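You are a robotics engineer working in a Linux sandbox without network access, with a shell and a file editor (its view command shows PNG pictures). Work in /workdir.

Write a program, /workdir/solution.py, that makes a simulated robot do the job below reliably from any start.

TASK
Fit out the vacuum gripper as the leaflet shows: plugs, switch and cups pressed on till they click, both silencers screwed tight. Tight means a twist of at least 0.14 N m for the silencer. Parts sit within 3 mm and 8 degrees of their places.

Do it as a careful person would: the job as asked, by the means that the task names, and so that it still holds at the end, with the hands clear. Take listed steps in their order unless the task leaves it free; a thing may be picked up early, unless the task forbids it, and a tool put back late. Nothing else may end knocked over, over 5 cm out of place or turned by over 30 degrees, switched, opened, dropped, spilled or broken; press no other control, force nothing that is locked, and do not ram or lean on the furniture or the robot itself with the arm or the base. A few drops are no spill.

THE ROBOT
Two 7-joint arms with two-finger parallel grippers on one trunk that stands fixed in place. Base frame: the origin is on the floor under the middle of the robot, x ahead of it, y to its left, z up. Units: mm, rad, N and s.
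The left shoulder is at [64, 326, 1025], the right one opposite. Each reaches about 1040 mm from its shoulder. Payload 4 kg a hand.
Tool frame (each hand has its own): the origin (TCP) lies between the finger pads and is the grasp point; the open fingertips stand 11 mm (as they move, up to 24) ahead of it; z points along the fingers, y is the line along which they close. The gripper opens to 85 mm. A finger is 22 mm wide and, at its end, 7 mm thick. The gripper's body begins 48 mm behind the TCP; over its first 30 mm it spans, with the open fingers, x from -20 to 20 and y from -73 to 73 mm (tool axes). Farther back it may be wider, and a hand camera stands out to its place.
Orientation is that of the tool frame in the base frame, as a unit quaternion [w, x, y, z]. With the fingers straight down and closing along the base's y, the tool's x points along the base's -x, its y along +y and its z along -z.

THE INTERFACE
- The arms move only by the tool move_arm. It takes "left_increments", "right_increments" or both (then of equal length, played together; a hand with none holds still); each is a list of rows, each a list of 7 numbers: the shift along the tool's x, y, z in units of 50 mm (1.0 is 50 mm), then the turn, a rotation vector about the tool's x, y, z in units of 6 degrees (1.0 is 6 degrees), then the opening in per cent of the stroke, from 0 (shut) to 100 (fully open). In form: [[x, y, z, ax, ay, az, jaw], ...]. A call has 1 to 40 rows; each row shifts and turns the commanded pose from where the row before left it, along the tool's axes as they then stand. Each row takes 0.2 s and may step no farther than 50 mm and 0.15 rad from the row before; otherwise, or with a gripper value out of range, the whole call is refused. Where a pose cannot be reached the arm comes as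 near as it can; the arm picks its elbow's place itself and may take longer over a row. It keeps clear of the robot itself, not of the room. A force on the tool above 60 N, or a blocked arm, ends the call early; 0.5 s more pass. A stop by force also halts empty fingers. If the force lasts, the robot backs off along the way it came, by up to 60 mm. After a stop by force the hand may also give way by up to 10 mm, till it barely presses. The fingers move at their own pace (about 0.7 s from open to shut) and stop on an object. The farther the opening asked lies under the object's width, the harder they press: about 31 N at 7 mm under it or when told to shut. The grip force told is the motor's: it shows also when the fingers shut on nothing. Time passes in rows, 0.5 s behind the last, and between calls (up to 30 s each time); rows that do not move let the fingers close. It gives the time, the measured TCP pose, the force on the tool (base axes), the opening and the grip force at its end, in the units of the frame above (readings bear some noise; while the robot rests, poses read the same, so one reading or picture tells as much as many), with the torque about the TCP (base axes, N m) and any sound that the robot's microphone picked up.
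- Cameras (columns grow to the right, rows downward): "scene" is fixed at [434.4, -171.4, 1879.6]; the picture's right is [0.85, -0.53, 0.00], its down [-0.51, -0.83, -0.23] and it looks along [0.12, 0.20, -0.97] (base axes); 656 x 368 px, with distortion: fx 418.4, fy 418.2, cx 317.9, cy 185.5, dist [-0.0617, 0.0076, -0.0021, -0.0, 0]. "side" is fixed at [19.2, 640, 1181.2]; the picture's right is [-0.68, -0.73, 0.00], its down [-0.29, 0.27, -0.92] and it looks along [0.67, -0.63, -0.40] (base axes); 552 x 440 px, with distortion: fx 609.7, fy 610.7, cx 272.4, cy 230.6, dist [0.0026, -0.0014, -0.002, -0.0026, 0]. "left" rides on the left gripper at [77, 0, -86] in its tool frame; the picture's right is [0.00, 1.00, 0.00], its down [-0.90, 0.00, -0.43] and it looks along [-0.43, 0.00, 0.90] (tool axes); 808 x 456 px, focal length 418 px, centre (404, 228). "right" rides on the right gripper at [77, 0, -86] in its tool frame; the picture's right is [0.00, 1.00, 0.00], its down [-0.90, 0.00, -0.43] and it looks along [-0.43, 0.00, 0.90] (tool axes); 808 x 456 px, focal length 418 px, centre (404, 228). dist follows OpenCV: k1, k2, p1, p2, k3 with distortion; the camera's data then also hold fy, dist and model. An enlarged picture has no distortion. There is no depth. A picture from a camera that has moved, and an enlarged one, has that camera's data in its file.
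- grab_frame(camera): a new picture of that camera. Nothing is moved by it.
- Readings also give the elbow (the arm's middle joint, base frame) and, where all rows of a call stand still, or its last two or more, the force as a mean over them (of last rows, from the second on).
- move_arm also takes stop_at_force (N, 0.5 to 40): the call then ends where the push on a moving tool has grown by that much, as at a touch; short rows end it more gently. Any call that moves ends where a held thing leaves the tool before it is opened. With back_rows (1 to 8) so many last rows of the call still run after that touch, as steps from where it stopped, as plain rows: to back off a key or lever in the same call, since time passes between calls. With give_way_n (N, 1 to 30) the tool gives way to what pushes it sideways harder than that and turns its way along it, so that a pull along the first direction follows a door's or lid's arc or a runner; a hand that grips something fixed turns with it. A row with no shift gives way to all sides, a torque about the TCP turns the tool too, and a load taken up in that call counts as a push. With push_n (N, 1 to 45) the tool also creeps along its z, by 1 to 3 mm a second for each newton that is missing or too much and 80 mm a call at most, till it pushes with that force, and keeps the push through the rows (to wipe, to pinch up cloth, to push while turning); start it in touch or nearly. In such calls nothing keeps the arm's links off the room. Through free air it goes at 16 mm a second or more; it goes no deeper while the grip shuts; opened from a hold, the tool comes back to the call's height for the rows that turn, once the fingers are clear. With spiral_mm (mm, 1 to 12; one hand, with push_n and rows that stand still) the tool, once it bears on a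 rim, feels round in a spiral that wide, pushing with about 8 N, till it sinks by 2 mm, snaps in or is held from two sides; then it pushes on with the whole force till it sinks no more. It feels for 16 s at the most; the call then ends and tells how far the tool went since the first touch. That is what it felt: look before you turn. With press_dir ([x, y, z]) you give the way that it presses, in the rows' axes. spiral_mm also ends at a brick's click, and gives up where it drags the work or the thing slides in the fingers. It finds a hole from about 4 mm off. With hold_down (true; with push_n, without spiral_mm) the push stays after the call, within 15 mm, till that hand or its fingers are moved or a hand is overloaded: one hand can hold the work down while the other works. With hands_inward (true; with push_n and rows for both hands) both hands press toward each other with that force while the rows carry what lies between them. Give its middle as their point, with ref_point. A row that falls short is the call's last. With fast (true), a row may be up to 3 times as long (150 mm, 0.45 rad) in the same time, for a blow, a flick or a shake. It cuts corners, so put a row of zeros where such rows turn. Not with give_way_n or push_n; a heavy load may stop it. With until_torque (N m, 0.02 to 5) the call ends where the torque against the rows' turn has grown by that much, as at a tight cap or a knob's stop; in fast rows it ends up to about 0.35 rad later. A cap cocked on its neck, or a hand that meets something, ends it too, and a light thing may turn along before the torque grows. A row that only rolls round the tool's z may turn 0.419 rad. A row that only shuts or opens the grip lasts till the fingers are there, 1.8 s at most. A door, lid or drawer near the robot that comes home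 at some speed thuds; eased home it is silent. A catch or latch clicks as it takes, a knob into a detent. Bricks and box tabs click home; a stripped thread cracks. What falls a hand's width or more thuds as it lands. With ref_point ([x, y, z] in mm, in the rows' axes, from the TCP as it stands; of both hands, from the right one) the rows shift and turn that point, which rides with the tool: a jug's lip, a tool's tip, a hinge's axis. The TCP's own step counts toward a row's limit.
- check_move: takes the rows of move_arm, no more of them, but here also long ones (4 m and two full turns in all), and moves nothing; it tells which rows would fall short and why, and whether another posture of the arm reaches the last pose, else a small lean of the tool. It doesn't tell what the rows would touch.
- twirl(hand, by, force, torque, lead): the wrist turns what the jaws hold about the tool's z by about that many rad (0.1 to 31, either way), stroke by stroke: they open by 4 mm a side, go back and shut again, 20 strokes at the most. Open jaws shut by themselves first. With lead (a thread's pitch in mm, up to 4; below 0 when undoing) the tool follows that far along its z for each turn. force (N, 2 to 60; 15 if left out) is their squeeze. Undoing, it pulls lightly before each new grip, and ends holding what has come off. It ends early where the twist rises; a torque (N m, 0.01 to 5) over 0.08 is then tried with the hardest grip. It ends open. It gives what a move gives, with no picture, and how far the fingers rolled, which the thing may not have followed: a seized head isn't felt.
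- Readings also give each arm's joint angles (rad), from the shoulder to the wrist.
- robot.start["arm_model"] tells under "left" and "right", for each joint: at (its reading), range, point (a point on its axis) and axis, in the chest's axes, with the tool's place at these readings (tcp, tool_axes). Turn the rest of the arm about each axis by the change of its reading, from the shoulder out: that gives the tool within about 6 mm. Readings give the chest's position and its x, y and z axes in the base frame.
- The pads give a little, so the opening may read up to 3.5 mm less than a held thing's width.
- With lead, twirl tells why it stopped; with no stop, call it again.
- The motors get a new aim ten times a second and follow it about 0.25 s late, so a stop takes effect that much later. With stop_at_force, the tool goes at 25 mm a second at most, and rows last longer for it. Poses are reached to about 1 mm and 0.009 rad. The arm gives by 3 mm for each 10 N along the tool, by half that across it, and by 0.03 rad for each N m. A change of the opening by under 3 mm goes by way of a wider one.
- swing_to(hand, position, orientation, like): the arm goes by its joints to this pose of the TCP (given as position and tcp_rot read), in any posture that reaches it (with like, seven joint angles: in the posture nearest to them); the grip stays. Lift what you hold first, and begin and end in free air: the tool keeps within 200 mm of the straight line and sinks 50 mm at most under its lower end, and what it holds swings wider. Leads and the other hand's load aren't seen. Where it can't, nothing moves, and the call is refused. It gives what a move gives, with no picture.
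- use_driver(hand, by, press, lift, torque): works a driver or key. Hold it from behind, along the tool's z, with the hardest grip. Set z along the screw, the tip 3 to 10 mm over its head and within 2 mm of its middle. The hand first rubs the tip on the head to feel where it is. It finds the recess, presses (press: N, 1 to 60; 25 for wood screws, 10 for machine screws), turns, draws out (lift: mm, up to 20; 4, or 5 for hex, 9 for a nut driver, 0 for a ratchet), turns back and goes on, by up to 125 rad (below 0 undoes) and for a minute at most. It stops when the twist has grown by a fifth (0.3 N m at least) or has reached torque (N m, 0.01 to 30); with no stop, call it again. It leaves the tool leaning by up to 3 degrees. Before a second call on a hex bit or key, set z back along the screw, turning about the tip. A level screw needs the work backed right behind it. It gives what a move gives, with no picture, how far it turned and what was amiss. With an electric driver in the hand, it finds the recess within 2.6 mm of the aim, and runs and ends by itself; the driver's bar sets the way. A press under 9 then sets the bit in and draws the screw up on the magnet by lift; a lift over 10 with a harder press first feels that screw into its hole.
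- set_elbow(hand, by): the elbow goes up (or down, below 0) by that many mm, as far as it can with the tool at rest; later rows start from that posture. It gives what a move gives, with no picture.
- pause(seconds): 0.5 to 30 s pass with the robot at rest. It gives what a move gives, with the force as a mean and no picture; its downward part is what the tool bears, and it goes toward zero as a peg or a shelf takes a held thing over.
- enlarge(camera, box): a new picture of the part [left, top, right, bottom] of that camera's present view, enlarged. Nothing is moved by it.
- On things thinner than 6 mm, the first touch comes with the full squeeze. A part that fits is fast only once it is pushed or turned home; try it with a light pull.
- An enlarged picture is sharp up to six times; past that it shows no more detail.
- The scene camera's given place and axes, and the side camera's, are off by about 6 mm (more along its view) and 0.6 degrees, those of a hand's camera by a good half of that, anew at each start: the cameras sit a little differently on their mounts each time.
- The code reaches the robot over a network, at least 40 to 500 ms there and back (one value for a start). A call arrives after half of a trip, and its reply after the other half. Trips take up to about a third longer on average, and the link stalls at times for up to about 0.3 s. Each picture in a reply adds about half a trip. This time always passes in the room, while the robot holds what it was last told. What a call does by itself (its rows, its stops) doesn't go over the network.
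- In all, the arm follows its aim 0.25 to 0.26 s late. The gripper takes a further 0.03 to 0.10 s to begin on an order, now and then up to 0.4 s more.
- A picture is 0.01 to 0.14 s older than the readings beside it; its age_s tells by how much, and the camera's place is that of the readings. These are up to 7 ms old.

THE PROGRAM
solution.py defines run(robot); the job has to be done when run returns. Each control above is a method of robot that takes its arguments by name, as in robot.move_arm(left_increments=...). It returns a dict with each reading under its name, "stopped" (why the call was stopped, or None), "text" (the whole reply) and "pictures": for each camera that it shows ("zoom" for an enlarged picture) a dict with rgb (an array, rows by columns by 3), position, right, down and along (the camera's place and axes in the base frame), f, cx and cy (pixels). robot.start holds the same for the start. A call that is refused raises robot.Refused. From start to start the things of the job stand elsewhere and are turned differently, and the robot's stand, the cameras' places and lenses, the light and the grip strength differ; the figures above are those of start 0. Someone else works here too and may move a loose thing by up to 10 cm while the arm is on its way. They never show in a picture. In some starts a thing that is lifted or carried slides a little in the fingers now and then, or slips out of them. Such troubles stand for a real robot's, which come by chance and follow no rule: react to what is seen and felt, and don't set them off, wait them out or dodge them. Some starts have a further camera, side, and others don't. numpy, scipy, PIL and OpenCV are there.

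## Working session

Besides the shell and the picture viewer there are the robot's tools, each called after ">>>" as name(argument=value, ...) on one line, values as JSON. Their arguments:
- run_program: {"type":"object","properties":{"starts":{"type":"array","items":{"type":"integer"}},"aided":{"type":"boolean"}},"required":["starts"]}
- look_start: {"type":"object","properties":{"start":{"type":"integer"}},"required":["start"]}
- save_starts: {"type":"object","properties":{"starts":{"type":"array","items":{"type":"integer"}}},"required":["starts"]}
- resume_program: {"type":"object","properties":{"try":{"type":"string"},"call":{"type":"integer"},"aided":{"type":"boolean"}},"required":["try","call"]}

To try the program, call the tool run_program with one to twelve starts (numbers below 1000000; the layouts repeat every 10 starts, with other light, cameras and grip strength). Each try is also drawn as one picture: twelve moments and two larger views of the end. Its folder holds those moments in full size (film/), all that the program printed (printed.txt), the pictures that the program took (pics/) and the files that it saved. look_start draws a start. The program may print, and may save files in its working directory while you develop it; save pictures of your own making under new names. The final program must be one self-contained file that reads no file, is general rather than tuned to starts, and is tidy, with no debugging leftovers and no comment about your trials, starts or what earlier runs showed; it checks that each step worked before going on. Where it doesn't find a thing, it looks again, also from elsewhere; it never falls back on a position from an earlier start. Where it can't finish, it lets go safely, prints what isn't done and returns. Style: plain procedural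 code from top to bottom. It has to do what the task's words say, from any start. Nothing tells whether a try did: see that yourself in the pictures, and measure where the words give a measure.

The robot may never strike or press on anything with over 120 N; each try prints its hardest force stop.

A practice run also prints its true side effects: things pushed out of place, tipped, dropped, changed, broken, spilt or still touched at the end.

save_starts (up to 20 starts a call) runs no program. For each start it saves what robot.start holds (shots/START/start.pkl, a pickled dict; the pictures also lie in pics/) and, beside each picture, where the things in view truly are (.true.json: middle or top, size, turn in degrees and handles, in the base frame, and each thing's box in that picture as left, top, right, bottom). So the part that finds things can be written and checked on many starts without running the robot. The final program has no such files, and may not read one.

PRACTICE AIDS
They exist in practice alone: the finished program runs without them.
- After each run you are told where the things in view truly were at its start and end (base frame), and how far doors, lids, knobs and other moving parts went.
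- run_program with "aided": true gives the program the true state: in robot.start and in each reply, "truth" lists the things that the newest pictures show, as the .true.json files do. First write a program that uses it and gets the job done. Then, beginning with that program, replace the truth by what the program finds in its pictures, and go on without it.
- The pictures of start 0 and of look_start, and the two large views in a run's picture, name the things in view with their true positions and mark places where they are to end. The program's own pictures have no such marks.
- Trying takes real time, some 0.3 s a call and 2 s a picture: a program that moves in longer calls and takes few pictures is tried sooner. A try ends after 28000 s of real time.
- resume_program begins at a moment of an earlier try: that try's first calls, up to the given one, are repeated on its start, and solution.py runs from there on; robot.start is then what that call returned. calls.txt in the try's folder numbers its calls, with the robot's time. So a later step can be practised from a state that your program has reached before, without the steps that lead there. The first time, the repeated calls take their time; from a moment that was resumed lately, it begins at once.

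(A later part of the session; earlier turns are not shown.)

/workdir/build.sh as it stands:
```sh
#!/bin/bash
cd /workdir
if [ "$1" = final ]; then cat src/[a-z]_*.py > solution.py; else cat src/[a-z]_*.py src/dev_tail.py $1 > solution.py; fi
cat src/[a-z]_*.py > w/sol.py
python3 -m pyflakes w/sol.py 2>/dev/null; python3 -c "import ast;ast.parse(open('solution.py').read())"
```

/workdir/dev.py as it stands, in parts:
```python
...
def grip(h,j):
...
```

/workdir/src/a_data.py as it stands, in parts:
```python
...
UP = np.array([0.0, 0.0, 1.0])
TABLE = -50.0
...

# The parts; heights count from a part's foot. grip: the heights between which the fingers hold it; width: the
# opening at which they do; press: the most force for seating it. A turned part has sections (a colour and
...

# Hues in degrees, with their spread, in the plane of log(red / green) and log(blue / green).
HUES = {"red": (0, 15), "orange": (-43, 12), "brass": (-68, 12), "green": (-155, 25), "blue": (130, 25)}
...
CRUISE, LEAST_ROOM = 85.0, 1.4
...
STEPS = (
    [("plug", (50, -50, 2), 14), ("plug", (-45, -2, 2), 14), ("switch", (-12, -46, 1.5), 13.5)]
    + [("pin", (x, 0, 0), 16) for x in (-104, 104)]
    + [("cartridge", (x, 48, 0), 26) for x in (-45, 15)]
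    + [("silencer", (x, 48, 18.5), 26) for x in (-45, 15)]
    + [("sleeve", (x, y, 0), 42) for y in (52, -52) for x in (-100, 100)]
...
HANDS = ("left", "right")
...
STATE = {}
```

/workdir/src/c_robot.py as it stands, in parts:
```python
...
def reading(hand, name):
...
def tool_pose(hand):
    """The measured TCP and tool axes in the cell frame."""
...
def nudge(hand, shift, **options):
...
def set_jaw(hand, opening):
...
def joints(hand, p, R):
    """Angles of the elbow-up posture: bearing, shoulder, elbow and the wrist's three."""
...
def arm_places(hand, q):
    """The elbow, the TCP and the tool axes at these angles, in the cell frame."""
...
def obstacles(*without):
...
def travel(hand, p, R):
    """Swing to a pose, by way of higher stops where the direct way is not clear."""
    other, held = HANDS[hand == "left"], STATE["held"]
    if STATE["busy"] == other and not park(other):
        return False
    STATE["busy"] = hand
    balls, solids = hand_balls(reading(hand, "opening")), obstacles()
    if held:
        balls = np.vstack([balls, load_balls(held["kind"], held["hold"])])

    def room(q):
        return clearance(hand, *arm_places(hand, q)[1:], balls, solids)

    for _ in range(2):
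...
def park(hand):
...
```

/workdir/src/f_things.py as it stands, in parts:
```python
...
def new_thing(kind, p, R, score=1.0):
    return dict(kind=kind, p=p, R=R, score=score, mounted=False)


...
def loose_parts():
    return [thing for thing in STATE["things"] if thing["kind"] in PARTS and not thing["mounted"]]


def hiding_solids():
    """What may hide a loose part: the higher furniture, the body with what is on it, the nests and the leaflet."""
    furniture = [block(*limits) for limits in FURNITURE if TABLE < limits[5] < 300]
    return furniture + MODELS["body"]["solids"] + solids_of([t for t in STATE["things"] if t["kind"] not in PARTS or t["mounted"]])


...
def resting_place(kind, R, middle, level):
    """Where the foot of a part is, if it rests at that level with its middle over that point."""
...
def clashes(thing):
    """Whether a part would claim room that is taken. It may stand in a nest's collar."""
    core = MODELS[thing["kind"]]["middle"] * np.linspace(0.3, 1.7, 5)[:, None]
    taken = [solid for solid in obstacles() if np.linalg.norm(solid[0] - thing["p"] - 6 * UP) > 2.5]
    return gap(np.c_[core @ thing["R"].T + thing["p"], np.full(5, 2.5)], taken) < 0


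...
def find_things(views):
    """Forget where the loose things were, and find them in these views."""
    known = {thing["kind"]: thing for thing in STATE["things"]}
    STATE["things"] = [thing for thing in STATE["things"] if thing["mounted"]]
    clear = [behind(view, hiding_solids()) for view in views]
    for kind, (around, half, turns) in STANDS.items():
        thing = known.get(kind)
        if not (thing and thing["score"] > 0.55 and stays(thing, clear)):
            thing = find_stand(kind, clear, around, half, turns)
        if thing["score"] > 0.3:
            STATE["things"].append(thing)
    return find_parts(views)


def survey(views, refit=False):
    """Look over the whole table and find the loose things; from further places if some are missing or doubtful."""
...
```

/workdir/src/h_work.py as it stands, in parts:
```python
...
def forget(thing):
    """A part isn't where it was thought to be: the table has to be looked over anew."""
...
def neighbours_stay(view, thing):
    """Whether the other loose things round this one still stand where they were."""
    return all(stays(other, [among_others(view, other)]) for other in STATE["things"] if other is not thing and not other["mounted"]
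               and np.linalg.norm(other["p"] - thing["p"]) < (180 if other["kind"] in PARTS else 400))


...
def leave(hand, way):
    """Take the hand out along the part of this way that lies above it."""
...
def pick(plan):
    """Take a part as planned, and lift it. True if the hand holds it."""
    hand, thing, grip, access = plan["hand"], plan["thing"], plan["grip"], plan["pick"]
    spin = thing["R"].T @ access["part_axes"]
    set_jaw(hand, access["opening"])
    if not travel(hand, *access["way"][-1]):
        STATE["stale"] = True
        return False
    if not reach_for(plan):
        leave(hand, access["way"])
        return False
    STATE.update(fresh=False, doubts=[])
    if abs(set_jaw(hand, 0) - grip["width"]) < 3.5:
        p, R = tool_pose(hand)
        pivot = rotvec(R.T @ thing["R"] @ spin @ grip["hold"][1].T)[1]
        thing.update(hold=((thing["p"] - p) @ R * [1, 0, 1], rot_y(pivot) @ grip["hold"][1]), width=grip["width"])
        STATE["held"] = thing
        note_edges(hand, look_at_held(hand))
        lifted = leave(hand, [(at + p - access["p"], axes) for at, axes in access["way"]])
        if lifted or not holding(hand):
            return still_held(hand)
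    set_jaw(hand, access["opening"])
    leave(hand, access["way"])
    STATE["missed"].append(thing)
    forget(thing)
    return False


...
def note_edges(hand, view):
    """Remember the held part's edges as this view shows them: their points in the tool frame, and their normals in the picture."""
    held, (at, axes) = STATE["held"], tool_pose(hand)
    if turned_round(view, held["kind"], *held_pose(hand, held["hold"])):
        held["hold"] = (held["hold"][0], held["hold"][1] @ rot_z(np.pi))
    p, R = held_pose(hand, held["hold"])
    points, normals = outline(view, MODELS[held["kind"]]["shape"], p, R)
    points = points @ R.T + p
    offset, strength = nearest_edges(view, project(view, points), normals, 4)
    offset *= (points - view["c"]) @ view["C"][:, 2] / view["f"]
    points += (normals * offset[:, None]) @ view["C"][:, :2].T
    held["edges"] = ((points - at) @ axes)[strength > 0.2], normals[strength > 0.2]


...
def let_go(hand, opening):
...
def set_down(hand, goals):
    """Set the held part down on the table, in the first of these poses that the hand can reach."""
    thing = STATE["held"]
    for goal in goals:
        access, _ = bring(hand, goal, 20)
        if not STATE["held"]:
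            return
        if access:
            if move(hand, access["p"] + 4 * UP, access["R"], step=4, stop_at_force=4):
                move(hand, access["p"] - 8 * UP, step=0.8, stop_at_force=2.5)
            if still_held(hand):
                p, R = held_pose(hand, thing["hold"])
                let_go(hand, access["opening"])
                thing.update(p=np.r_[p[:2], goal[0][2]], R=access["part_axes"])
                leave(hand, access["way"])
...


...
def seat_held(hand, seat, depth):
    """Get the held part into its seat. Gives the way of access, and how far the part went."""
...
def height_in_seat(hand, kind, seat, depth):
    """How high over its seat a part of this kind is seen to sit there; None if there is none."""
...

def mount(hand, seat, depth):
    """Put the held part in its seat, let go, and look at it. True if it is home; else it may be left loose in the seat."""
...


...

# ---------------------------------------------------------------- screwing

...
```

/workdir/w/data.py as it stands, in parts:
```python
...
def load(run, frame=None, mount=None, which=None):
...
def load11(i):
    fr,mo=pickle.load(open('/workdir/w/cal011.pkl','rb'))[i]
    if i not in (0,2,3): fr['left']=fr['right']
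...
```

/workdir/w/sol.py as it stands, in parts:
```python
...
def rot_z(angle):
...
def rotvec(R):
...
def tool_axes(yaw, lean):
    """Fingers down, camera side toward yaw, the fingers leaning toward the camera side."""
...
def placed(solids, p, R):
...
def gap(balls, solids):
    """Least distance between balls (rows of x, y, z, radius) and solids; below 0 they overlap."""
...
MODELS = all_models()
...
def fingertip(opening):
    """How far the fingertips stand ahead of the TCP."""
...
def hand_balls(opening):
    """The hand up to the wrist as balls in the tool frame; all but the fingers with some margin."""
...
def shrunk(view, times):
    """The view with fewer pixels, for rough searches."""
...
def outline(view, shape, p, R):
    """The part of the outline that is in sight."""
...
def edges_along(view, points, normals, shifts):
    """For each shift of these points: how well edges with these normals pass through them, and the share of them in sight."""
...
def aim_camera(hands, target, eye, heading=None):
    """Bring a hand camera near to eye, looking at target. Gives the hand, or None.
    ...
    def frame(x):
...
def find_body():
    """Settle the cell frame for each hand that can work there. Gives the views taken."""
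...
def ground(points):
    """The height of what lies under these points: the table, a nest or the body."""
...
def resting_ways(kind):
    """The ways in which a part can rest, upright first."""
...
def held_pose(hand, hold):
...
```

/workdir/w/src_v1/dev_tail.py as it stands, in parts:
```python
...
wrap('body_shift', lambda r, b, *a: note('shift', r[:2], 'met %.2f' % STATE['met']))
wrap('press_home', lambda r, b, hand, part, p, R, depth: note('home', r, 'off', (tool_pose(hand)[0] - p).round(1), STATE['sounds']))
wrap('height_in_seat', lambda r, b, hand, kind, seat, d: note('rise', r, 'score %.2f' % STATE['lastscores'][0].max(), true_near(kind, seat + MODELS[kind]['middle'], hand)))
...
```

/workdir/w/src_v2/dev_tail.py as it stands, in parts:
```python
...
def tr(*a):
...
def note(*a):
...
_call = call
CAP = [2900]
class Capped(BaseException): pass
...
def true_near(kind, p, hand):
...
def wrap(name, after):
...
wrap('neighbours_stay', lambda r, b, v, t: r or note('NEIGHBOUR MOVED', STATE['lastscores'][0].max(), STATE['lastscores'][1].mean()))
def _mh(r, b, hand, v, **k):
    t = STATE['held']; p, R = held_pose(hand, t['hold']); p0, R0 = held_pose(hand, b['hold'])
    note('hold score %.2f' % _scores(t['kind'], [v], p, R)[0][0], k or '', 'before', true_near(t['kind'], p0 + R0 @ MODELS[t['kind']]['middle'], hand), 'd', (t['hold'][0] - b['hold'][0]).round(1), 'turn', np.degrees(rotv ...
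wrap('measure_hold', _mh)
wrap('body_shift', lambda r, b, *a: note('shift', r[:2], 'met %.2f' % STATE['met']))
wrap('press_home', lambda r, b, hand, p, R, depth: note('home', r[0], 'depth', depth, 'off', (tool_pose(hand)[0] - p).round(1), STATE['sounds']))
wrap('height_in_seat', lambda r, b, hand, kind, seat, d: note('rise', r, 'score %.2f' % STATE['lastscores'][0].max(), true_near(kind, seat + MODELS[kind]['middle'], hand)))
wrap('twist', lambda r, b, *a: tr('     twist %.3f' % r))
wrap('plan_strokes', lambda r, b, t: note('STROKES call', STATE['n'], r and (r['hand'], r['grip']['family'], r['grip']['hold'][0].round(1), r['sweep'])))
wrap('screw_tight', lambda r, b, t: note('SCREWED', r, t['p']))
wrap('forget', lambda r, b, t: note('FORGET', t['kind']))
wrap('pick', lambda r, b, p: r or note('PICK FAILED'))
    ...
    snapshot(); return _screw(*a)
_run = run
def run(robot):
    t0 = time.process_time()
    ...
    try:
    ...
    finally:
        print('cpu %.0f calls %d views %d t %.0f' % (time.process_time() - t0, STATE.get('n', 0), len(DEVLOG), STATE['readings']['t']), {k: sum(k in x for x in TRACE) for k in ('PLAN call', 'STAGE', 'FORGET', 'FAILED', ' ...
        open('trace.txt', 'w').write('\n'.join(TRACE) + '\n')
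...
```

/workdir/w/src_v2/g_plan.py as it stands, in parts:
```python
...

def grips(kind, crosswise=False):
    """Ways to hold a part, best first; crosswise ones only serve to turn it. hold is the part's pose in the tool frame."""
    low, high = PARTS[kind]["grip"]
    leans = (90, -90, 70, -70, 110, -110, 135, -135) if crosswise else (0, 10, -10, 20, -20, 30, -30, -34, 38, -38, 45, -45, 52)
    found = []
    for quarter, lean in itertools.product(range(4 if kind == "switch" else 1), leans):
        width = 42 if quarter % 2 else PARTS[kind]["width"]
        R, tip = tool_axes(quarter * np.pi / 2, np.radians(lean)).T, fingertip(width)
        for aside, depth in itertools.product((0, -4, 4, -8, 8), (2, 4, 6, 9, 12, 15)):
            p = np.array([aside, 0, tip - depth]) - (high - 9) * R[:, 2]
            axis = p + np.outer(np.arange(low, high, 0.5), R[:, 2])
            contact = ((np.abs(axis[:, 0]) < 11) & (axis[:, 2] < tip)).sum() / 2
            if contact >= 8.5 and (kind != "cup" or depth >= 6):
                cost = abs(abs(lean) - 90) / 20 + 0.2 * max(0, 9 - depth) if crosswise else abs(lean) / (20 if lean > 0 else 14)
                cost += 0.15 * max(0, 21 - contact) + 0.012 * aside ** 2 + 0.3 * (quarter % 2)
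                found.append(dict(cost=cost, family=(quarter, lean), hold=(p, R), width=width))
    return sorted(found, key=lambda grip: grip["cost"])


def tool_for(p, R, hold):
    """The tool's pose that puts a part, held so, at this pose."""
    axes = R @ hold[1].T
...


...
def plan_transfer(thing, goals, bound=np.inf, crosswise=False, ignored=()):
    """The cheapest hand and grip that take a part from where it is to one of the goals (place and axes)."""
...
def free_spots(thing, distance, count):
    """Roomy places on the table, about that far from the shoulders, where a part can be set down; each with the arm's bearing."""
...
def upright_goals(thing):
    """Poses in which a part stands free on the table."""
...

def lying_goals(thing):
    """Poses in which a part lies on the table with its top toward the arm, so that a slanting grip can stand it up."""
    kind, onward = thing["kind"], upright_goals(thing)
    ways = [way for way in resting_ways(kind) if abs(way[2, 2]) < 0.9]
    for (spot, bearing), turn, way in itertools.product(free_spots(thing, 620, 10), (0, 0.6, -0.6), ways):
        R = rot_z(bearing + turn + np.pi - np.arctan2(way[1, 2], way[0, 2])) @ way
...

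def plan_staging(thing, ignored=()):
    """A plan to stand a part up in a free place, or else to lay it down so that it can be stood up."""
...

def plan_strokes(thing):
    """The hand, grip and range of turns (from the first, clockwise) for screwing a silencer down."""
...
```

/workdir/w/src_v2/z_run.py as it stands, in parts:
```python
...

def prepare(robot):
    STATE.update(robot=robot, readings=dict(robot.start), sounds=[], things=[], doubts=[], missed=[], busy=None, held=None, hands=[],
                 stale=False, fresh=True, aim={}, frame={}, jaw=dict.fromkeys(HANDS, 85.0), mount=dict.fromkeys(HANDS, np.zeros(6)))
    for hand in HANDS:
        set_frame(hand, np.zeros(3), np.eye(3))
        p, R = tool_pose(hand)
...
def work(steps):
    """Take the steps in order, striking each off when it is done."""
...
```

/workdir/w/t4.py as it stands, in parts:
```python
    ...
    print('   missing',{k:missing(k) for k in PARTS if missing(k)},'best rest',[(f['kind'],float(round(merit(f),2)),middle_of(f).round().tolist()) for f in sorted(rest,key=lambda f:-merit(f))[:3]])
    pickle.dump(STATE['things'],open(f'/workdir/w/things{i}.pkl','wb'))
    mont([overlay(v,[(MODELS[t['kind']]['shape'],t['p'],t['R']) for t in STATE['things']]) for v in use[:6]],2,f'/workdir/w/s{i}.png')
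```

```bash
cd /workdir && python3 - <<'E'
import re
def sub(f, a, b, n=1):
    s=open(f).read(); assert s.count(a)>=1, (f,a); assert n!=1 or s.count(a)==1, (f,a,s.count(a)); open(f,'w').write(s.replace(a,b))

# travel: unreachable goals
sub('src/c_robot.py','''    other, held = HANDS[hand == "left"], STATE["held"]
    if STATE["busy"] == other and not park(other):
        return False
''','''    other, held = HANDS[hand == "left"], STATE["held"]
    if np.linalg.norm(arm_places(hand, joints(hand, p, R))[1] - p) > 1 or STATE["busy"] == other and not park(other):
        return False
''')

# things
sub('src/f_things.py','return dict(kind=kind, p=p, R=R, score=score, mounted=False)','return dict(kind=kind, p=p, R=R, score=score, sight=2.0, mounted=False, in_seat=False)')
sub('src/f_things.py','''    """Whether a part would claim room that is taken. It may stand in a nest's collar."""
''','''    """Whether a part would claim room that is taken. It may stand in a nest's collar; a pin upright on the body is a post."""
    if thing["kind"] == "pin" and thing["R"][2, 2] > 0.9 and thing["p"][2] > -1:
        return True
''')
sub('src/f_things.py','''STATE["things"] = [thing for thing in STATE["things"] if thing["mounted"]]''','''STATE["things"] = [thing for thing in STATE["things"] if thing["in_seat"]]''')
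sub('src/f_things.py','''if t["kind"] not in PARTS or t["mounted"]])''','''if t["kind"] not in PARTS or t["in_seat"]])''')
sub('src/f_things.py','''return [thing for thing in STATE["things"] if thing["kind"] in PARTS and not thing["mounted"]]''','''return [thing for thing in STATE["things"] if thing["kind"] in PARTS and not thing["in_seat"]]''')

# work
sub('src/h_work.py','''    points, normals = outline(view, MODELS[held["kind"]]["shape"], p, R)
    points = points @ R.T + p
''','''    held["edges"] = points, normals = outline(view, MODELS[held["kind"]]["shape"], p, R)
    if len(points) < 20:
        return
    points = points @ R.T + p
''')
sub('src/h_work.py','''width=grip["width"])
        STATE["held"] = thing''','''width=grip["width"], in_seat=False)
        STATE["held"] = thing''')
s=open('src/h_work.py').read()
a=s.index('def mount(hand'); b=s.index('# ---------------------------------------------------------------- screwing')
s=s[:a]+'''def note_in_seat(hand, kind, seat, depth):
    """Look for a part in this seat. Gives it, if there is one, and adds it to the known things."""
    rise = height_in_seat(hand, kind, seat, depth)
    if rise is None:
        return None
    STATE["things"].append(dict(new_thing(kind, seat + max(rise, 0) * UP, np.eye(3)), in_seat=True))
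    return STATE["things"][-1]


def mount(hand, seat, depth):
    """Put the held part in its seat, let go, and look at it. Gives it, if it is home; else it may be left loose in the seat."""
    kind = STATE["held"]["kind"]
    access, reached = seat_held(hand, seat, depth)
    if not reached:
        return None
    forget(STATE["held"])
    let_go(hand, access["opening"])
    nudge(hand, 30 * UP, step=8)
    thing = note_in_seat(hand, kind, seat, depth)
    leave(hand, access["way"])
    STATE["stale"] = not thing
    if thing and thing["p"][2] - seat[2] < (5 if reached == "home" else 0 if PARTS[kind]["clicks"] else 2.6):
        thing.update(p=seat, mounted=True)
        return thing
    return None


def look_anew(kind, seat, depth, seat_tried):
    """Find all loose things again; one may have stayed in the seat."""
    STATE["things"] = [thing for thing in STATE["things"] if thing["mounted"] or not thing["in_seat"]]
    hand = seat_tried and aim_camera(STATE["hands"], seat, seat + [0, -110, 200])
    if hand:
        note_in_seat(hand, kind, seat, depth)
    survey(STATE["doubts"])
    STATE.update(stale=False, fresh=True)


def fit_part(kind, seat, depth):
    """Get a part of this kind into its seat. Gives it, or None."""
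    seat_tried = False
    for _ in range(12):
        if STATE["stale"]:
            look_anew(kind, seat, depth, seat_tried)
        plan = plan_step(kind, seat)
        if not plan:
            if STATE["fresh"]:
                return None
            STATE["stale"] = True
        elif pick(plan):
            seat_tried |= plan["to_seat"]
            thing = plan["to_seat"] and mount(plan["hand"], seat, depth)
            if thing:
                return thing
            if STATE["held"]:
                set_down(plan["hand"], itertools.chain([] if plan["to_seat"] else [plan["goal"]], upright_goals(STATE["held"])))
    return None


'''+s[b:]
open('src/h_work.py','w').write(s)
sub('src/h_work.py','''if other is not thing and not other["mounted"]
''','''if other is not thing and not other["in_seat"]
''')

# planner
s=open('src/g_plan.py').read()
a=s.index('def grips('); b=s.index('def tool_for')
s=s[:a]+'''def grips(kind, crosswise=False):
    """Ways to hold a part, best first; crosswise ones only serve to turn it. hold is the part's pose in the tool frame."""
    zones, leans = PARTS[kind]["grips"][:1], (0, 10, -10, 20, -20, 30, -30, -34, 38, -38, 45, -45, 52)
    if crosswise:
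        zones, leans = PARTS[kind]["grips"], (90, -90, 70, -70, 110, -110, 135, -135, 145, -145, 180)
    found = []
    for (low, high, middle, across), quarter, lean in itertools.product(zones, range(4 if kind == "switch" else 1), leans):
        width = 42 if quarter % 2 else across
        R, tip, balls = tool_axes(quarter * np.pi / 2, np.radians(lean)).T, fingertip(width), hand_balls(width + 3)
        for aside, depth in itertools.product((0, -4, 4, -8, 8), (2, 4, 6, 9, 12, 15)):
            p = np.array([aside, 0, tip - depth]) - middle * R[:, 2]
            axis = p + np.outer(np.arange(low, high, 0.5), R[:, 2])
            contact = ((np.abs(axis[:, 0]) < 11) & (axis[:, 2] < tip)).sum() / 2
            if contact >= 8.5 and (width != PARTS["cup"]["grips"][0][3] or depth >= 6) and gap(balls, placed(MODELS[kind]["solids"], p, R)) > 0:
                cost = abs(abs(lean) - 90) / 20 + 0.2 * max(0, 9 - depth) if crosswise else abs(lean) / (20 if lean > 0 else 14)
                cost += 0.15 * max(0, 21 - contact) + 0.012 * aside ** 2 + 0.3 * (quarter % 2)
                found.append(dict(cost=cost, family=(quarter, lean), hold=(p, R), width=width))
    return sorted(found, key=lambda grip: grip["cost"])


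'''+s[b:]
a=s.index('def plan_staging('); b=s.index('def plan_strokes')
s=s[:a]+'''def resting_goals(thing):
    """Poses in which a part rests as it does now, but free on the table."""
    turned = [rot_z(a) @ thing["R"] for a in np.radians(np.arange(0, 360, 60))]
    return [(resting_place(thing["kind"], R, spot, TABLE), R) for spot, _ in free_spots(thing, 600, 3) for R in turned]


def plan_staging(thing, ignored=()):
    """A plan to stand a part up in a free place; or to lay it down so that it can be stood up; or just to get it into the open."""
    plan = plan_transfer(thing, upright_goals(thing), ignored=ignored)
    if plan or thing["R"][2, 2] > 0.9:
        return plan
    for goal in itertools.islice(lying_goals(thing), 8):
        plan = plan_transfer(thing, [goal], crosswise=True, ignored=ignored)
        if plan:
            return plan
    return plan_transfer(thing, resting_goals(thing), crosswise=True, ignored=ignored)


def plan_step(kind, seat):
    """What to do next to get a part of this kind to its seat: take it there, restage it, or clear a neighbour away."""
    candidates = [thing for thing in STATE["things"] if thing["in_seat"] and not thing["mounted"]]
    candidates = candidates or sorted((t for t in loose_parts() if t["kind"] == kind), key=lambda t: np.linalg.norm(t["p"] - seat))
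    best = None
    for thing in candidates:
        best = plan_transfer(thing, [(seat, np.eye(3))], best["cost"] - 1 if best else 13) or best
    if best:
        return dict(best, to_seat=True)
    for plan in filter(None, map(plan_staging, candidates)):
        return dict(plan, to_seat=False)
    for thing in candidates:
        others = sorted((other for other in loose_parts() if other is not thing), key=lambda other: np.linalg.norm(other["p"] - thing["p"]))
        near = [other for other in others if np.linalg.norm(other["p"] - thing["p"]) < 120]
        if near and plan_staging(thing, near):
            for plan in filter(None, map(plan_staging, near)):
                return dict(plan, to_seat=False)
    return None


'''+s[b:]
open('src/g_plan.py','w').write(s)

s=open('src/a_data.py').read()
a=s.index('# The parts; heights'); b=s.index('# Hues in degrees')
s=s[:a]+'''# The parts; heights count from a part's foot. grips: where the fingers can hold it (from and to which height, round which
# one, and how wide it is there); only the first serves to seat it. press: the most force for that. A turned part has
# sections (a colour and pairs of height and radius) and marks (colour, height and radius of a round spot on one of its ends).
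PARTS = {
    "plug": dict(colour="red", grips=[(12, 30, 21, 15.8), (12, 30, 16, 15.8)], press=24, clicks=True, marks=[],
                 sections=[("red", (0, 4.3), (1, 5), (12, 5)), ("red", (12, 8), (29.3, 8), (30, 7.4))]),
    "switch": dict(colour="green", grips=[(12, 36, 27, 28), (12, 36, 19, 28)], press=30, clicks=True),
    "pin": dict(colour="steel", grips=[(14, 38, 29, 11.9), (0, 38, 15, 11.9)], press=8, clicks=False, marks=[("steel", 46, 1.7)],
                sections=[("steel", (0, 5.3), (0.8, 6), (38, 6)), ("steel", (38, 6), (46, 1.7))]),
    "cartridge": dict(colour="orange", grips=[(22, 46, 37, 14.1), (0, 46, 18, 14.1)], press=10, clicks=False, marks=[],
                      sections=[("orange", (0, 6.3), (0.8, 7), (46, 7)), ("white", (46, 5), (52, 5))]),
    "silencer": dict(colour="black", grips=[(16, 44, 35, 28.9), (0, 44, 14, 28.9)], press=5, hover=34, clicks=False, marks=[],
                     sections=[("black", (0, 15), (12, 15)), ("white", (12, 14.2), (37.5, 14.2)),
                               ("black", (37.5, 14.3), (43, 14.3), (44, 13.4))]),
    "sleeve": dict(colour="black", grips=[(4, 30, 21, 21.6), (0, 30, 13, 21.6)], press=6, clicks=False,
                   marks=[("black", 30, 6.7), ("black", 0, 6.7)],
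                   sections=[("black", (0, 10), (0.6, 10.5), (29.4, 10.5), (30, 10))]),
    "cup": dict(colour="blue", grips=[(20, 41, 32, 37.2), (0, 16, 4, 21.6)], press=30, clicks=True, marks=[("blue", 25, 2.9)],
                sections=[("brass", (0, 10.8), (16, 10.8)), ("blue", (16, 12.5), (20.5, 16.6), (25.5, 12.5)),
                          ("blue", (25.5, 12.5), (33.5, 19.6), (34, 19.6))]),
}

'''+s[b:]
open('src/a_data.py','w').write(s)
E
grep -n '"width"\]\|"grip"\]' src/[a-h]_*.py | grep PARTS; ./build.sh
```

```text
(no output)
```

```bash
cd /workdir && python3 - <<'E'
def sub(f, a, b, n=1):
    s=open(f).read(); assert s.count(a)>=1, (f,a); assert n!=1 or s.count(a)==1, (f,a,s.count(a)); open(f,'w').write(s.replace(a,b))
sub('src/g_plan.py','''(width != PARTS["cup"]["grips"][0][3] or depth >= 6)''','''(kind != "cup" or depth >= 6)''')
s=open('src/z_run.py').read()
a=s.index('def run(robot)')
s=s[:a]+'''def do_job(steps):
    clear_the_view()
    views = find_body()
    if views:
        survey(views, refit=True)
        work(steps)


def wind_up():
    """Put down what is still held, and take the hand out of the way."""
    hand = STATE["busy"]
    if STATE["held"]:
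        set_down(hand, upright_goals(STATE["held"]))
    elif hand and tool_pose(hand)[0][2] < CRUISE:
        set_jaw(hand, min(reading(hand, "opening") + 10, 85))
        nudge(hand, UP * (CRUISE - tool_pose(hand)[0][2]), step=8, stop_at_force=10)
    if hand:
        park(hand)


def run(robot):
    STATE.update(robot=robot, readings=dict(robot.start), sounds=[], things=[], doubts=[], missed=[], busy=None, held=None, hands=[],
                 stale=False, fresh=True, aim={}, frame={}, jaw=dict.fromkeys(HANDS, 85.0), mount=dict.fromkeys(HANDS, np.zeros(6)))
    steps = list(STEPS)
    for stage in (lambda: do_job(steps), wind_up):
        try:
            stage()
        except Exception as error:
            print("Had to break off:", repr(error))
    print("Not done: " + ", ".join(step[0] for step in steps) if steps else "Done.")
'''
a=s.index('def prepare(robot)'); b=s.index('    for hand in HANDS:\n        set_frame')
s=s[:a]+'''def clear_the_view():
    """Raise both hands to their resting places."""
'''+s[b:]
open('src/z_run.py','w').write(s)

s=open('src/dev_tail.py').read()
s=s.replace('CAP = [2900]','CAP = [3700]')
a=s.index('def _mh('); b=s.index("wrap('body_shift'")
s=s[:a]+'''def _mh(r, b, hand, v, **k):
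    t = STATE['held']; p, R = held_pose(hand, t['hold']); p0, R0 = held_pose(hand, b['hold'])
    at, axes = tool_pose(hand)
    sc = [edges_along(shrunk(v, 2), e['edges'][0] @ axes.T + at, e['edges'][1], np.zeros((1, 3)))[0][0] if len(e['edges'][0]) >= 20 else -1 for e in (b, t)]
    d = t['hold'][0] - b['hold'][0]
    note('hold n%d %.2f' % (len(b['edges'][0]), sc[0]), true_near(t['kind'], p0 + R0 @ MODELS[t['kind']]['middle'], hand), *(('SLID %.2f' % sc[1], d.round(1), 'turn %.1f' % np.degrees(rotvec(t['hold'][1] @ b['hold'][1].T))[1], true_near(t['kind'], p + R @ MODELS[t['kind']]['middle'], hand)) if d.any() else ()))
wrap('check_hold', _mh)
'''+s[b:]
s=s.replace("note('home', r[0],","note('home', r,")
s=s.replace("wrap('forget', lambda r, b, t: note('FORGET', t['kind']))","wrap('still_held', lambda r, b, h: r or not b or note('LOST', b['kind']))\nwrap('caught', lambda r, b, h: note('caught', r))")
s=s.replace("'FORGET', 'FAILED', 'NEIGHBOUR', '>> things', 'spiral_mm', 'home False'","'LOST', 'SLID', 'FAILED', 'NEIGHBOUR', '>> things', 'spiral_mm', 'home None', 'home part'")
s=s.replace('''_run = run
''','''def loud(name):
    f = globals()[name]
    def g(*a):
        try: return f(*a)
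        except Exception:
            print(traceback.format_exc()[-1500:]); tr(traceback.format_exc()); raise
    globals()[name] = g
loud('do_job'); loud('wind_up')
_run = run
''')
open('src/dev_tail.py','w').write(s)
E
./build.sh; cd w; cat > t7.py <<'E'
from data import *
import importlib.util
src=''.join(open(f'/workdir/w/src_v2/{n}').read() for n in sorted(os.listdir('/workdir/w/src_v2')) if n[1]=='_')
old={}; exec(src,old)
for k in PARTS: print(k,len(grips(k)),len(old['grips'](k)),len(grips(k,True)),len(old['grips'](k,True)))
E
python3 t7.py; ls things*.pkl
```

```text
plug 382 382 590 238
switch 1536 1536 2608 952
pin 384 384 652 238
cartridge 382 382 652 238
silencer 382 382 652 238
sleeve 382 382 652 238
cup 260 260 291 160
things0.pkl
things1.pkl
things2.pkl
things3.pkl
things4.pkl
things5.pkl
things6.pkl
things7.pkl
things8.pkl
things9.pkl
```

```bash
cd /workdir/w && cat > t8.py <<'E'
from data import *
rng=np.random.default_rng(int(sys.argv[1])); T0=time.time(); LIM=float(sys.argv[2])
cal=pickle.load(open('/workdir/w/cal011.pkl','rb'))
cases=[(k,j) for k in PARTS for j in range(1,len(resting_ways(k)))]
rng.shuffle(cases)
for kind,j in itertools.cycle(cases):
    if time.time()-T0>LIM: break
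    j=int(j); i=int(rng.integers(10)); fr,mo=cal[i]
    things=[dict(t,in_seat=False) for t in pickle.load(open(f'things{i}.pkl','rb'))]
    STATE.update(frame=fr,mount=mo,things=things,held=None,busy='right',hands=['right','left'] if i in(0,2,3) else ['right'])
    n=[s[0] for s in STEPS].index(kind)
    for k,seat,_ in STEPS[:n]:
        t=[t for t in loose_parts() if t['kind']==k][0]; t.update(p=np.array(seat,float),R=np.eye(3),mounted=True,in_seat=True)
    same=[t for t in things if t['kind']==kind]
    STATE['things']=[t for t in things if t['kind']!=kind]
    onbody=rng.random()<0.4
    for _ in range(999):
        at=np.r_[rng.uniform([-110,-60],[110,60]) if onbody else rng.uniform([-300,-190],[330,170]),0]
        lv=ground(at[None])[0]
        R=rot_z(rng.uniform(0,7))@resting_ways(kind)[j]; p=resting_place(kind,R,at,lv)
        if (lv==0)==onbody and gap(np.c_[MODELS[kind]['points']@R.T+p+UP*.5,np.zeros(len(MODELS[kind]['points']))],obstacles())>0 and gap(np.array([[*(at[:2]),lv+8,3]]),obstacles())>0: break
    th=new_thing(kind,p,R); STATE['things'].append(th); out=[]; t=time.time(); ok=False
    for _ in range(6):
        pl=plan_step(kind,np.array(STEPS[n][1],float))
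        if not pl: out.append('NO PLAN'); break
        out.append('%s%s%s'%('' if pl['thing'] is th else '['+pl['thing']['kind']+']',pl['hand'][0],pl['grip']['family']))
        pl['thing']['p'],pl['thing']['R']=pl['goal']
        if pl['to_seat']: ok=True; break
    print('ok  ' if ok else 'FAIL',i,kind,j,np.r_[at[:2],lv].round(),R[:,2].round(1),' '.join(out),'%.0fs'%(time.time()-t),flush=True)
E
(OMP_NUM_THREADS=1 timeout 420 python3 t8.py 1 300 > t8a.txt &  OMP_NUM_THREADS=1 timeout 420 python3 t8.py 2 300 > t8b.txt; wait); cat t8a.txt t8b.txt | sort -k1,1 -k3,4
```

```text
FAIL 1 cup 2 [ 86. 140. -50.] [ 0. -0. -1.] r(0, 135) r(0, -135) r(0, -135) r(0, -135) r(0, -135) r(0, -135) 47s
FAIL 5 plug 2 [56.  5.  0.] [ 0.  0. -1.] r(0, 135) r(0, 135) r(0, 135) r(0, 135) r(0, 135) r(0, 135) 81s
FAIL 4 silencer 2 [-65. -29.   0.] [-0. -0. -1.] r(0, 145) r(0, -135) r(0, -135) r(0, -135) r(0, -135) r(0, -135) 107s
FAIL 4 switch 5 [222. -11. -44.] [-0. -0. -1.] r(1, 135) r(1, 135) r(1, 135) r(1, 135) r(1, 135) r(1, 135) 326s
ok   6 cartridge 1 [-207.  105.  -50.] [ 0.1 -1.   0. ] r(0, 52) r(0, 0) 2s
ok   0 cup 1 [77. 17.  0.] [-0.9  0.3  0.2] r(0, -90) l(0, 30) 2s
ok   7 pin 1 [49.  5.  0.] [-0.4  0.9  0. ] r(0, 90) r(0, -34) 6s
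ok   1 plug 1 [ 74. 120. -50.] [-1.   0.1  0. ] r(0, -90) r(0, -38) 2s
ok   5 plug 1 [-179.   99.  -50.] [0.2 1.  0. ] r(0, -90) r(0, 52) r(0, 0) 8s
ok   7 silencer 1 [  25. -148.  -50.] [-0.3 -0.9  0. ] r(0, -90) r(0, 52) 6s
ok   2 switch 1 [309.  56. -50.] [0.4 0.9 0. ] r(3, 110) l(3, 45) r(0, 0) 25s
ok   4 switch 1 [243. 126. -50.] [-0.2  1.   0. ] r(3, 90) r(3, 52) r(0, 0) 59s
ok   7 switch 3 [-261.   41.  -50.] [ 1.  -0.3  0. ] r(2, -45) 1s
ok   5 switch 4 [-136.  112.  -50.] [0.9 0.4 0. ] r(2, 38) 1s
```

```bash
cd /workdir && python3 - <<'E'
s=open('src/g_plan.py').read()
a=s.index('def resting_goals('); b=s.index('def plan_step')
s=s[:a]+'''def resting_goals(thing, way):
    """Poses in which a part rests this way, free on the table and turned anyhow."""
    turned = [rot_z(a) @ way for a in np.radians(np.arange(0, 360, 30))]
    return [(resting_place(thing["kind"], R, spot, TABLE), R) for spot, _ in free_spots(thing, 600, 3) for R in turned]


def plan_staging(thing, ignored=()):
    """A plan that brings a part a step nearer to standing in a free place: upside down, lying anyhow, lying ready, upright."""
    if thing["R"][2, 2] < -0.9:
        choices = [resting_goals(thing, way) for way in (resting_ways(thing["kind"])[1], thing["R"])]
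    else:
        plan = plan_transfer(thing, upright_goals(thing), ignored=ignored)
        if plan or thing["R"][2, 2] > 0.9:
            return plan
        choices = itertools.chain(([goal] for goal in itertools.islice(lying_goals(thing), 6)), [resting_goals(thing, thing["R"])])
    return next(filter(None, (plan_transfer(thing, goals, crosswise=True, ignored=ignored) for goals in choices)), None)


'''+s[b:]
open('src/g_plan.py','w').write(s)
E
./build.sh; cd w; sed -i 's/^rng.shuffle(cases)/if len(sys.argv)>3: cases=[c for c in cases if resting_ways(c[0])[c[1]][2,2]<-.9]\nrng.shuffle(cases)/' t8.py
(OMP_NUM_THREADS=1 timeout 400 python3 t8.py 3 200 u > t8a.txt &  OMP_NUM_THREADS=1 timeout 400 python3 t8.py 4 200 > t8b.txt; wait); cat t8a.txt t8b.txt | sort -k1,1 -k3,4
```

```text
FAIL 1 cup 2 [-241.  -34.  -44.] [-0.  0. -1.] r(0, -135) r(0, -135) r(0, -135) r(0, -135) r(0, -135) r(0, -135) 18s
FAIL 2 cup 2 [53. 27.  0.] [ 0. -0. -1.] r(0, -135) r(0, -135) r(0, -135) r(0, -135) r(0, -135) r(0, -135) 34s
FAIL 6 cup 2 [29.  8.  0.] [-0.  0. -1.] r(0, -135) r(0, -135) r(0, -135) r(0, -135) r(0, -135) r(0, -135) 19s
FAIL 4 pin 1 [-163.   59.  -50.] [ 0.6 -0.8  0. ] NO PLAN 27s
FAIL 1 plug 2 [-67. 159. -50.] [ 0. -0. -1.] r(0, 180) r(0, -135) r(0, -135) r(0, -135) r(0, -135) r(0, -135) 67s
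FAIL 4 plug 2 [ 14. -12.   0.] [-0.  0. -1.] r(0, 135) r(0, 135) r(0, 135) r(0, 135) r(0, 135) r(0, 135) 62s
FAIL 7 plug 2 [-6. 33.  0.] [ 0. -0. -1.] r(0, 180) r(0, 135) r(0, -135) r(0, -135) r(0, -135) r(0, -135) 60s
FAIL 3 switch 1 [-131.  145.  -50.] [-0.3  1.   0. ] NO PLAN 13s
FAIL 0 switch 5 [-94. -14.   0.] [-0.  0. -1.] r(3, -145) r(3, -135) r(3, -135) r(3, -135) r(3, -135) r(3, -135) 24s
FAIL 1 switch 5 [-116. -189.  -50.] [ 0. -0. -1.] r(0, 135) r(0, 135) r(3, -135) r(3, -135) r(3, -135) r(3, -135) 22s
ok   2 cartridge 1 [ 32. -16.   0.] [-0.9 -0.3  0. ] r(0, -90) r(0, -38) r(0, 20) 7s
ok   8 cup 1 [268. -18. -50.] [-1.   0.1  0.2] r(0, -34) 1s
ok   8 plug 1 [ 5. 17.  0.] [1.  0.3 0. ] r(0, -90) r(0, -38) 2s
ok   6 silencer 1 [-59. -51.   0.] [ 0.7 -0.7  0. ] r(0, -90) r(0, -45) 1s
ok   7 silencer 2 [-1.  0.  0.] [ 0. -0. -1.] r(0, 145) r(0, 90) r(0, 52) 9s
ok   7 silencer 2 [-236.  116.  -50.] [ 0.  0. -1.] r(0, -135) r(0, 45) 2s
ok   8 silencer 2 [ 4. -8.  0.] [-0.  0. -1.] r(0, 145) r(0, 90) r(0, 45) 7s
ok   5 switch 2 [  71. -156.  -50.] [-0.9  0.5  0. ] r(1, 90) r(1, 52) r(0, 0) 37s
ok   0 switch 3 [37. -2.  0.] [-0.9 -0.4  0. ] l(2, -38) 1s
ok   9 switch 5 [ 44. -25.   0.] [-0. -0. -1.] r(1, -135) r(3, 45) r(0, 0) 4s
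```

```bash
cd /workdir && python3 - <<'E'
def sub(f, a, b, n=1):
    s=open(f).read(); assert s.count(a)>=1, (f,a); assert n!=1 or s.count(a)==1, (f,a,s.count(a)); open(f,'w').write(s.replace(a,b))
f='src/g_plan.py'
sub(f,'''def resting_goals(thing, way):
    """Poses in which a part rests this way, free on the table and turned anyhow."""''','''def resting_goals(thing, way, above=0):
    """Poses in which a part rests this way, turned anyhow, at free places on the table or just above them."""''')
sub(f,'''R, spot, TABLE), R) for spot, _ in free_spots(thing, 600, 3) for R in turned]''','''R, spot, TABLE + above), R) for spot, _ in free_spots(thing, 600, 3) for R in turned]''')
sub(f,'''        choices = [resting_goals(thing, way) for way in (resting_ways(thing["kind"])[1], thing["R"])]
''','''        choices = [resting_goals(thing, resting_ways(thing["kind"])[1], above) for above in (0, 6)] + [resting_goals(thing, thing["R"])]
''')
sub('src/h_work.py','''thing.update(p=np.r_[p[:2], goal[0][2]], R=access["part_axes"])''','''thing.update(p=np.r_[p[:2], resting_place(thing["kind"], goal[1], p, TABLE)[2]], R=access["part_axes"])''')
sub('w/t8.py','''pl['thing']['p'],pl['thing']['R']=pl['goal']''','''pl['thing']['p'],pl['thing']['R']=pl['goal']; pl['thing']['p'][2]=resting_place(pl['thing']['kind'],pl['goal'][1],at,TABLE)[2]''')
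E
./build.sh; cd w
(OMP_NUM_THREADS=1 timeout 300 python3 t8.py 3 130 u > t8a.txt &  OMP_NUM_THREADS=1 timeout 300 python3 t8.py 5 130 u > t8b.txt; wait); cat t8a.txt t8b.txt | sort -k1,1 -k3,4
```

```text
FAIL 1 switch 5 [-116. -189.  -50.] [ 0. -0. -1.] r(0, 135) r(0, 135) r(3, -135) r(3, -135) r(3, -135) r(3, -135) 21s
FAIL 8 switch 5 [ 66. -37.   0.] [ 0.  0. -1.] NO PLAN 10s
ok   1 cup 2 [-241.  -34.  -44.] [-0.  0. -1.] r(0, 135) r(0, 52) 4s
ok   2 cup 2 [ 67. -22.   0.] [ 0. -0. -1.] r(0, 135) l(0, 45) 6s
ok   2 cup 2 [53. 27.  0.] [ 0. -0. -1.] r(0, 135) l(0, 45) 5s
ok   3 cup 2 [ 104. -151.  -50.] [-0. -0. -1.] r(0, 135) l(0, 38) 5s
ok   8 cup 2 [ -47. -190.  -50.] [ 0.  0. -1.] r(0, 135) r(0, 52) 2s
ok   8 cup 2 [-120. -171.  -50.] [ 0.  0. -1.] r(0, 135) r(0, 52) 3s
ok   9 cup 2 [54. 30.  0.] [-0.  0. -1.] r(0, -135) r(0, -90) r(0, -20) 5s
ok   3 plug 2 [47. 42.  0.] [ 0.  0. -1.] r(0, 145) r(0, 90) r(0, 38) 19s
ok   4 plug 2 [ 14. -12.   0.] [-0.  0. -1.] r(0, -135) r(0, -38) 10s
ok   6 plug 2 [  50. -104.  -50.] [-0. -0. -1.] r(0, 135) r(0, 90) r(0, 52) r(0, 0) 12s
ok   7 plug 2 [-6. 33.  0.] [ 0. -0. -1.] r(0, -135) r(0, 45) r(0, 0) 12s
ok   9 plug 2 [-157.  132.  -50.] [-0. -0. -1.] r(0, -135) r(0, -38) 9s
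ok   9 plug 2 [235. 157. -50.] [-0. -0. -1.] r(0, -135) r(0, -45) r(0, 0) 27s
ok   1 silencer 2 [308.  35. -50.] [-0.  0. -1.] r(0, 135) r(0, 90) r(0, 45) 4s
ok   4 silencer 2 [ 126. -168.  -50.] [-0.  0. -1.] r(0, 135) r(0, -90) r(0, -45) 4s
ok   6 silencer 2 [ 76. -16.   0.] [ 0. -0. -1.] r(0, 135) r(0, 90) r(0, -38) 5s
ok   6 silencer 2 [293. 167. -50.] [-0. -0. -1.] r(0, 135) r(0, 90) r(0, -38) 5s
ok   7 silencer 2 [-236.  116.  -50.] [ 0.  0. -1.] r(0, -135) r(0, 45) 2s
ok   8 silencer 2 [ 4. -8.  0.] [-0.  0. -1.] r(0, 145) r(0, 90) r(0, 45) 5s
ok   2 switch 5 [-151. -185.  -50.] [ 0. -0. -1.] l(0, 135) l(1, -135) r(3, 90) r(3, 45) r(2, 0) 14s
ok   3 switch 5 [282. -72. -44.] [ 0. -0. -1.] r(2, -135) r(1, -135) r(1, -90) l(3, 38) l(3, 20) r(0, 0) 16s
ok   5 switch 5 [ 241. -144.  -50.] [ 0.  0. -1.] r(2, 135) r(0, -135) r(3, 135) r(1, -90) r(3, 52) r(2, 0) 43s
ok   5 switch 5 [87. 41.  0.] [ 0.  0. -1.] r(3, 145) r(1, -90) r(3, 52) r(2, 0) 34s
ok   9 switch 5 [ 44. -25.   0.] [-0. -0. -1.] r(1, -135) r(3, 45) r(0, 0) 4s
```

```bash
cd /workdir && python3 - <<'E'
def sub(f, a, b, n=1):
    s=open(f).read(); assert s.count(a)>=1, (f,a); assert n!=1 or s.count(a)==1, (f,a,s.count(a)); open(f,'w').write(s.replace(a,b))
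f='src/g_plan.py'
sub(f,'''def resting_goals(thing, way, above=0):
    """Poses in which a part rests this way, turned anyhow, at free places on the table or just above them."""
    turned = [rot_z(a) @ way for a in np.radians(np.arange(0, 360, 30))]''','''def resting_goals(thing, ways, above=0):
    """Poses in which a part rests in one of these ways, turned anyhow, at free places on the table or just above them."""
    turned = [rot_z(a) @ way for way in ways for a in np.radians(np.arange(0, 360, 30))]''')
sub(f,'''[resting_goals(thing, resting_ways(thing["kind"])[1], above) for above in (0, 6)] + [resting_goals(thing, thing["R"])]''','''[resting_goals(thing, lying_ways(thing["kind"]), above) for above in (0, 6)] + [resting_goals(thing, [thing["R"]])]''')
sub(f,'''[resting_goals(thing, thing["R"])])''','''[resting_goals(thing, [thing["R"]])])''')
sub(f,'''    ways = [way for way in resting_ways(kind) if abs(way[2, 2]) < 0.9]
''','')
sub(f,'''(0, 0.6, -0.6), ways):''','''(0, 0.6, -0.6), lying_ways(kind)):''')
sub(f,'''def lying_goals(''','''def lying_ways(kind):
    return [way for way in resting_ways(kind) if abs(way[2, 2]) < 0.9]


def lying_goals(''')
E
./build.sh; cd w; sed -i 's/^if len(sys.argv)>3: cases=.*/if len(sys.argv)>3: cases=[c for c in cases if c[0]=="switch" and (c[1]==5)==(sys.argv[3]=="u")]/' t8.py
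(OMP_NUM_THREADS=1 timeout 250 python3 t8.py 3 130 u > t8a.txt &  OMP_NUM_THREADS=1 timeout 250 python3 t8.py 5 130 l > t8b.txt; wait); cat t8a.txt t8b.txt | sort -k1,1 -k3,4
```

```text
FAIL 6 switch 2 [  50. -104.  -50.] [0.9 0.5 0. ] NO PLAN 26s
FAIL 0 switch 5 [-30.  83. -50.] [-0. -0. -1.] NO PLAN 6s
FAIL 6 switch 5 [-78.  24.   0.] [ 0.  0. -1.] NO PLAN 5s
ok   2 switch 1 [-151. -185.  -50.] [ 0.2 -1.   0. ] [silencer]r(0, 0) r(3, 45) r(2, 0) 24s
ok   8 switch 1 [ 86. 149. -50.] [ 0.6 -0.8  0. ] r(1, -90) r(1, -34) 3s
ok   5 switch 2 [ 1. -8.  0.] [-1.   0.1  0. ] r(1, 45) r(0, 0) 2s
ok   3 switch 3 [-178.  -49.  -44.] [ 0.8 -0.6  0. ] l(2, -90) l(0, 38) 8s
ok   4 switch 3 [ 67. -22.   0.] [0.5 0.9 0. ] r(2, -90) r(0, 52) r(2, 0) 51s
ok   3 switch 4 [ 210. -135.  -50.] [-0.3  1.   0. ] r(0, -110) l(2, 38) r(2, 0) 12s
ok   6 switch 4 [ 76. -16.   0.] [-0.9 -0.4  0. ] r(2, 45) 1s
ok   8 switch 4 [-120. -171.  -50.] [ 0.9 -0.4  0. ] r(0, -90) r(0, -34) 8s
ok   0 switch 5 [   2. -132.  -50.] [-0. -0. -1.] r(0, -135) r(2, 52) r(2, 0) 6s
ok   0 switch 5 [ 4. -8.  0.] [-0.  0. -1.] r(2, 135) r(2, 90) r(2, 45) 26s
ok   1 switch 5 [302. -88. -50.] [-0.  0. -1.] r(3, 135) r(3, 90) r(3, 45) r(2, 0) 13s
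ok   6 switch 5 [ 14. -12.   0.] [-0.  0. -1.] r(0, 135) r(0, 90) r(2, -90) r(2, -38) 23s
ok   6 switch 5 [ 46. -15.   0.] [ 0. -0. -1.] r(1, 135) r(1, 90) r(1, 52) r(1, 0) 20s
ok   6 switch 5 [-162.  109.  -50.] [-0.  0. -1.] r(3, 145) r(3, 90) r(3, 52) r(2, 0) 18s
ok   8 switch 5 [66. 10.  0.] [ 0. -0. -1.] r(0, 135) r(0, 90) r(2, -110) r(2, -38) 19s
```

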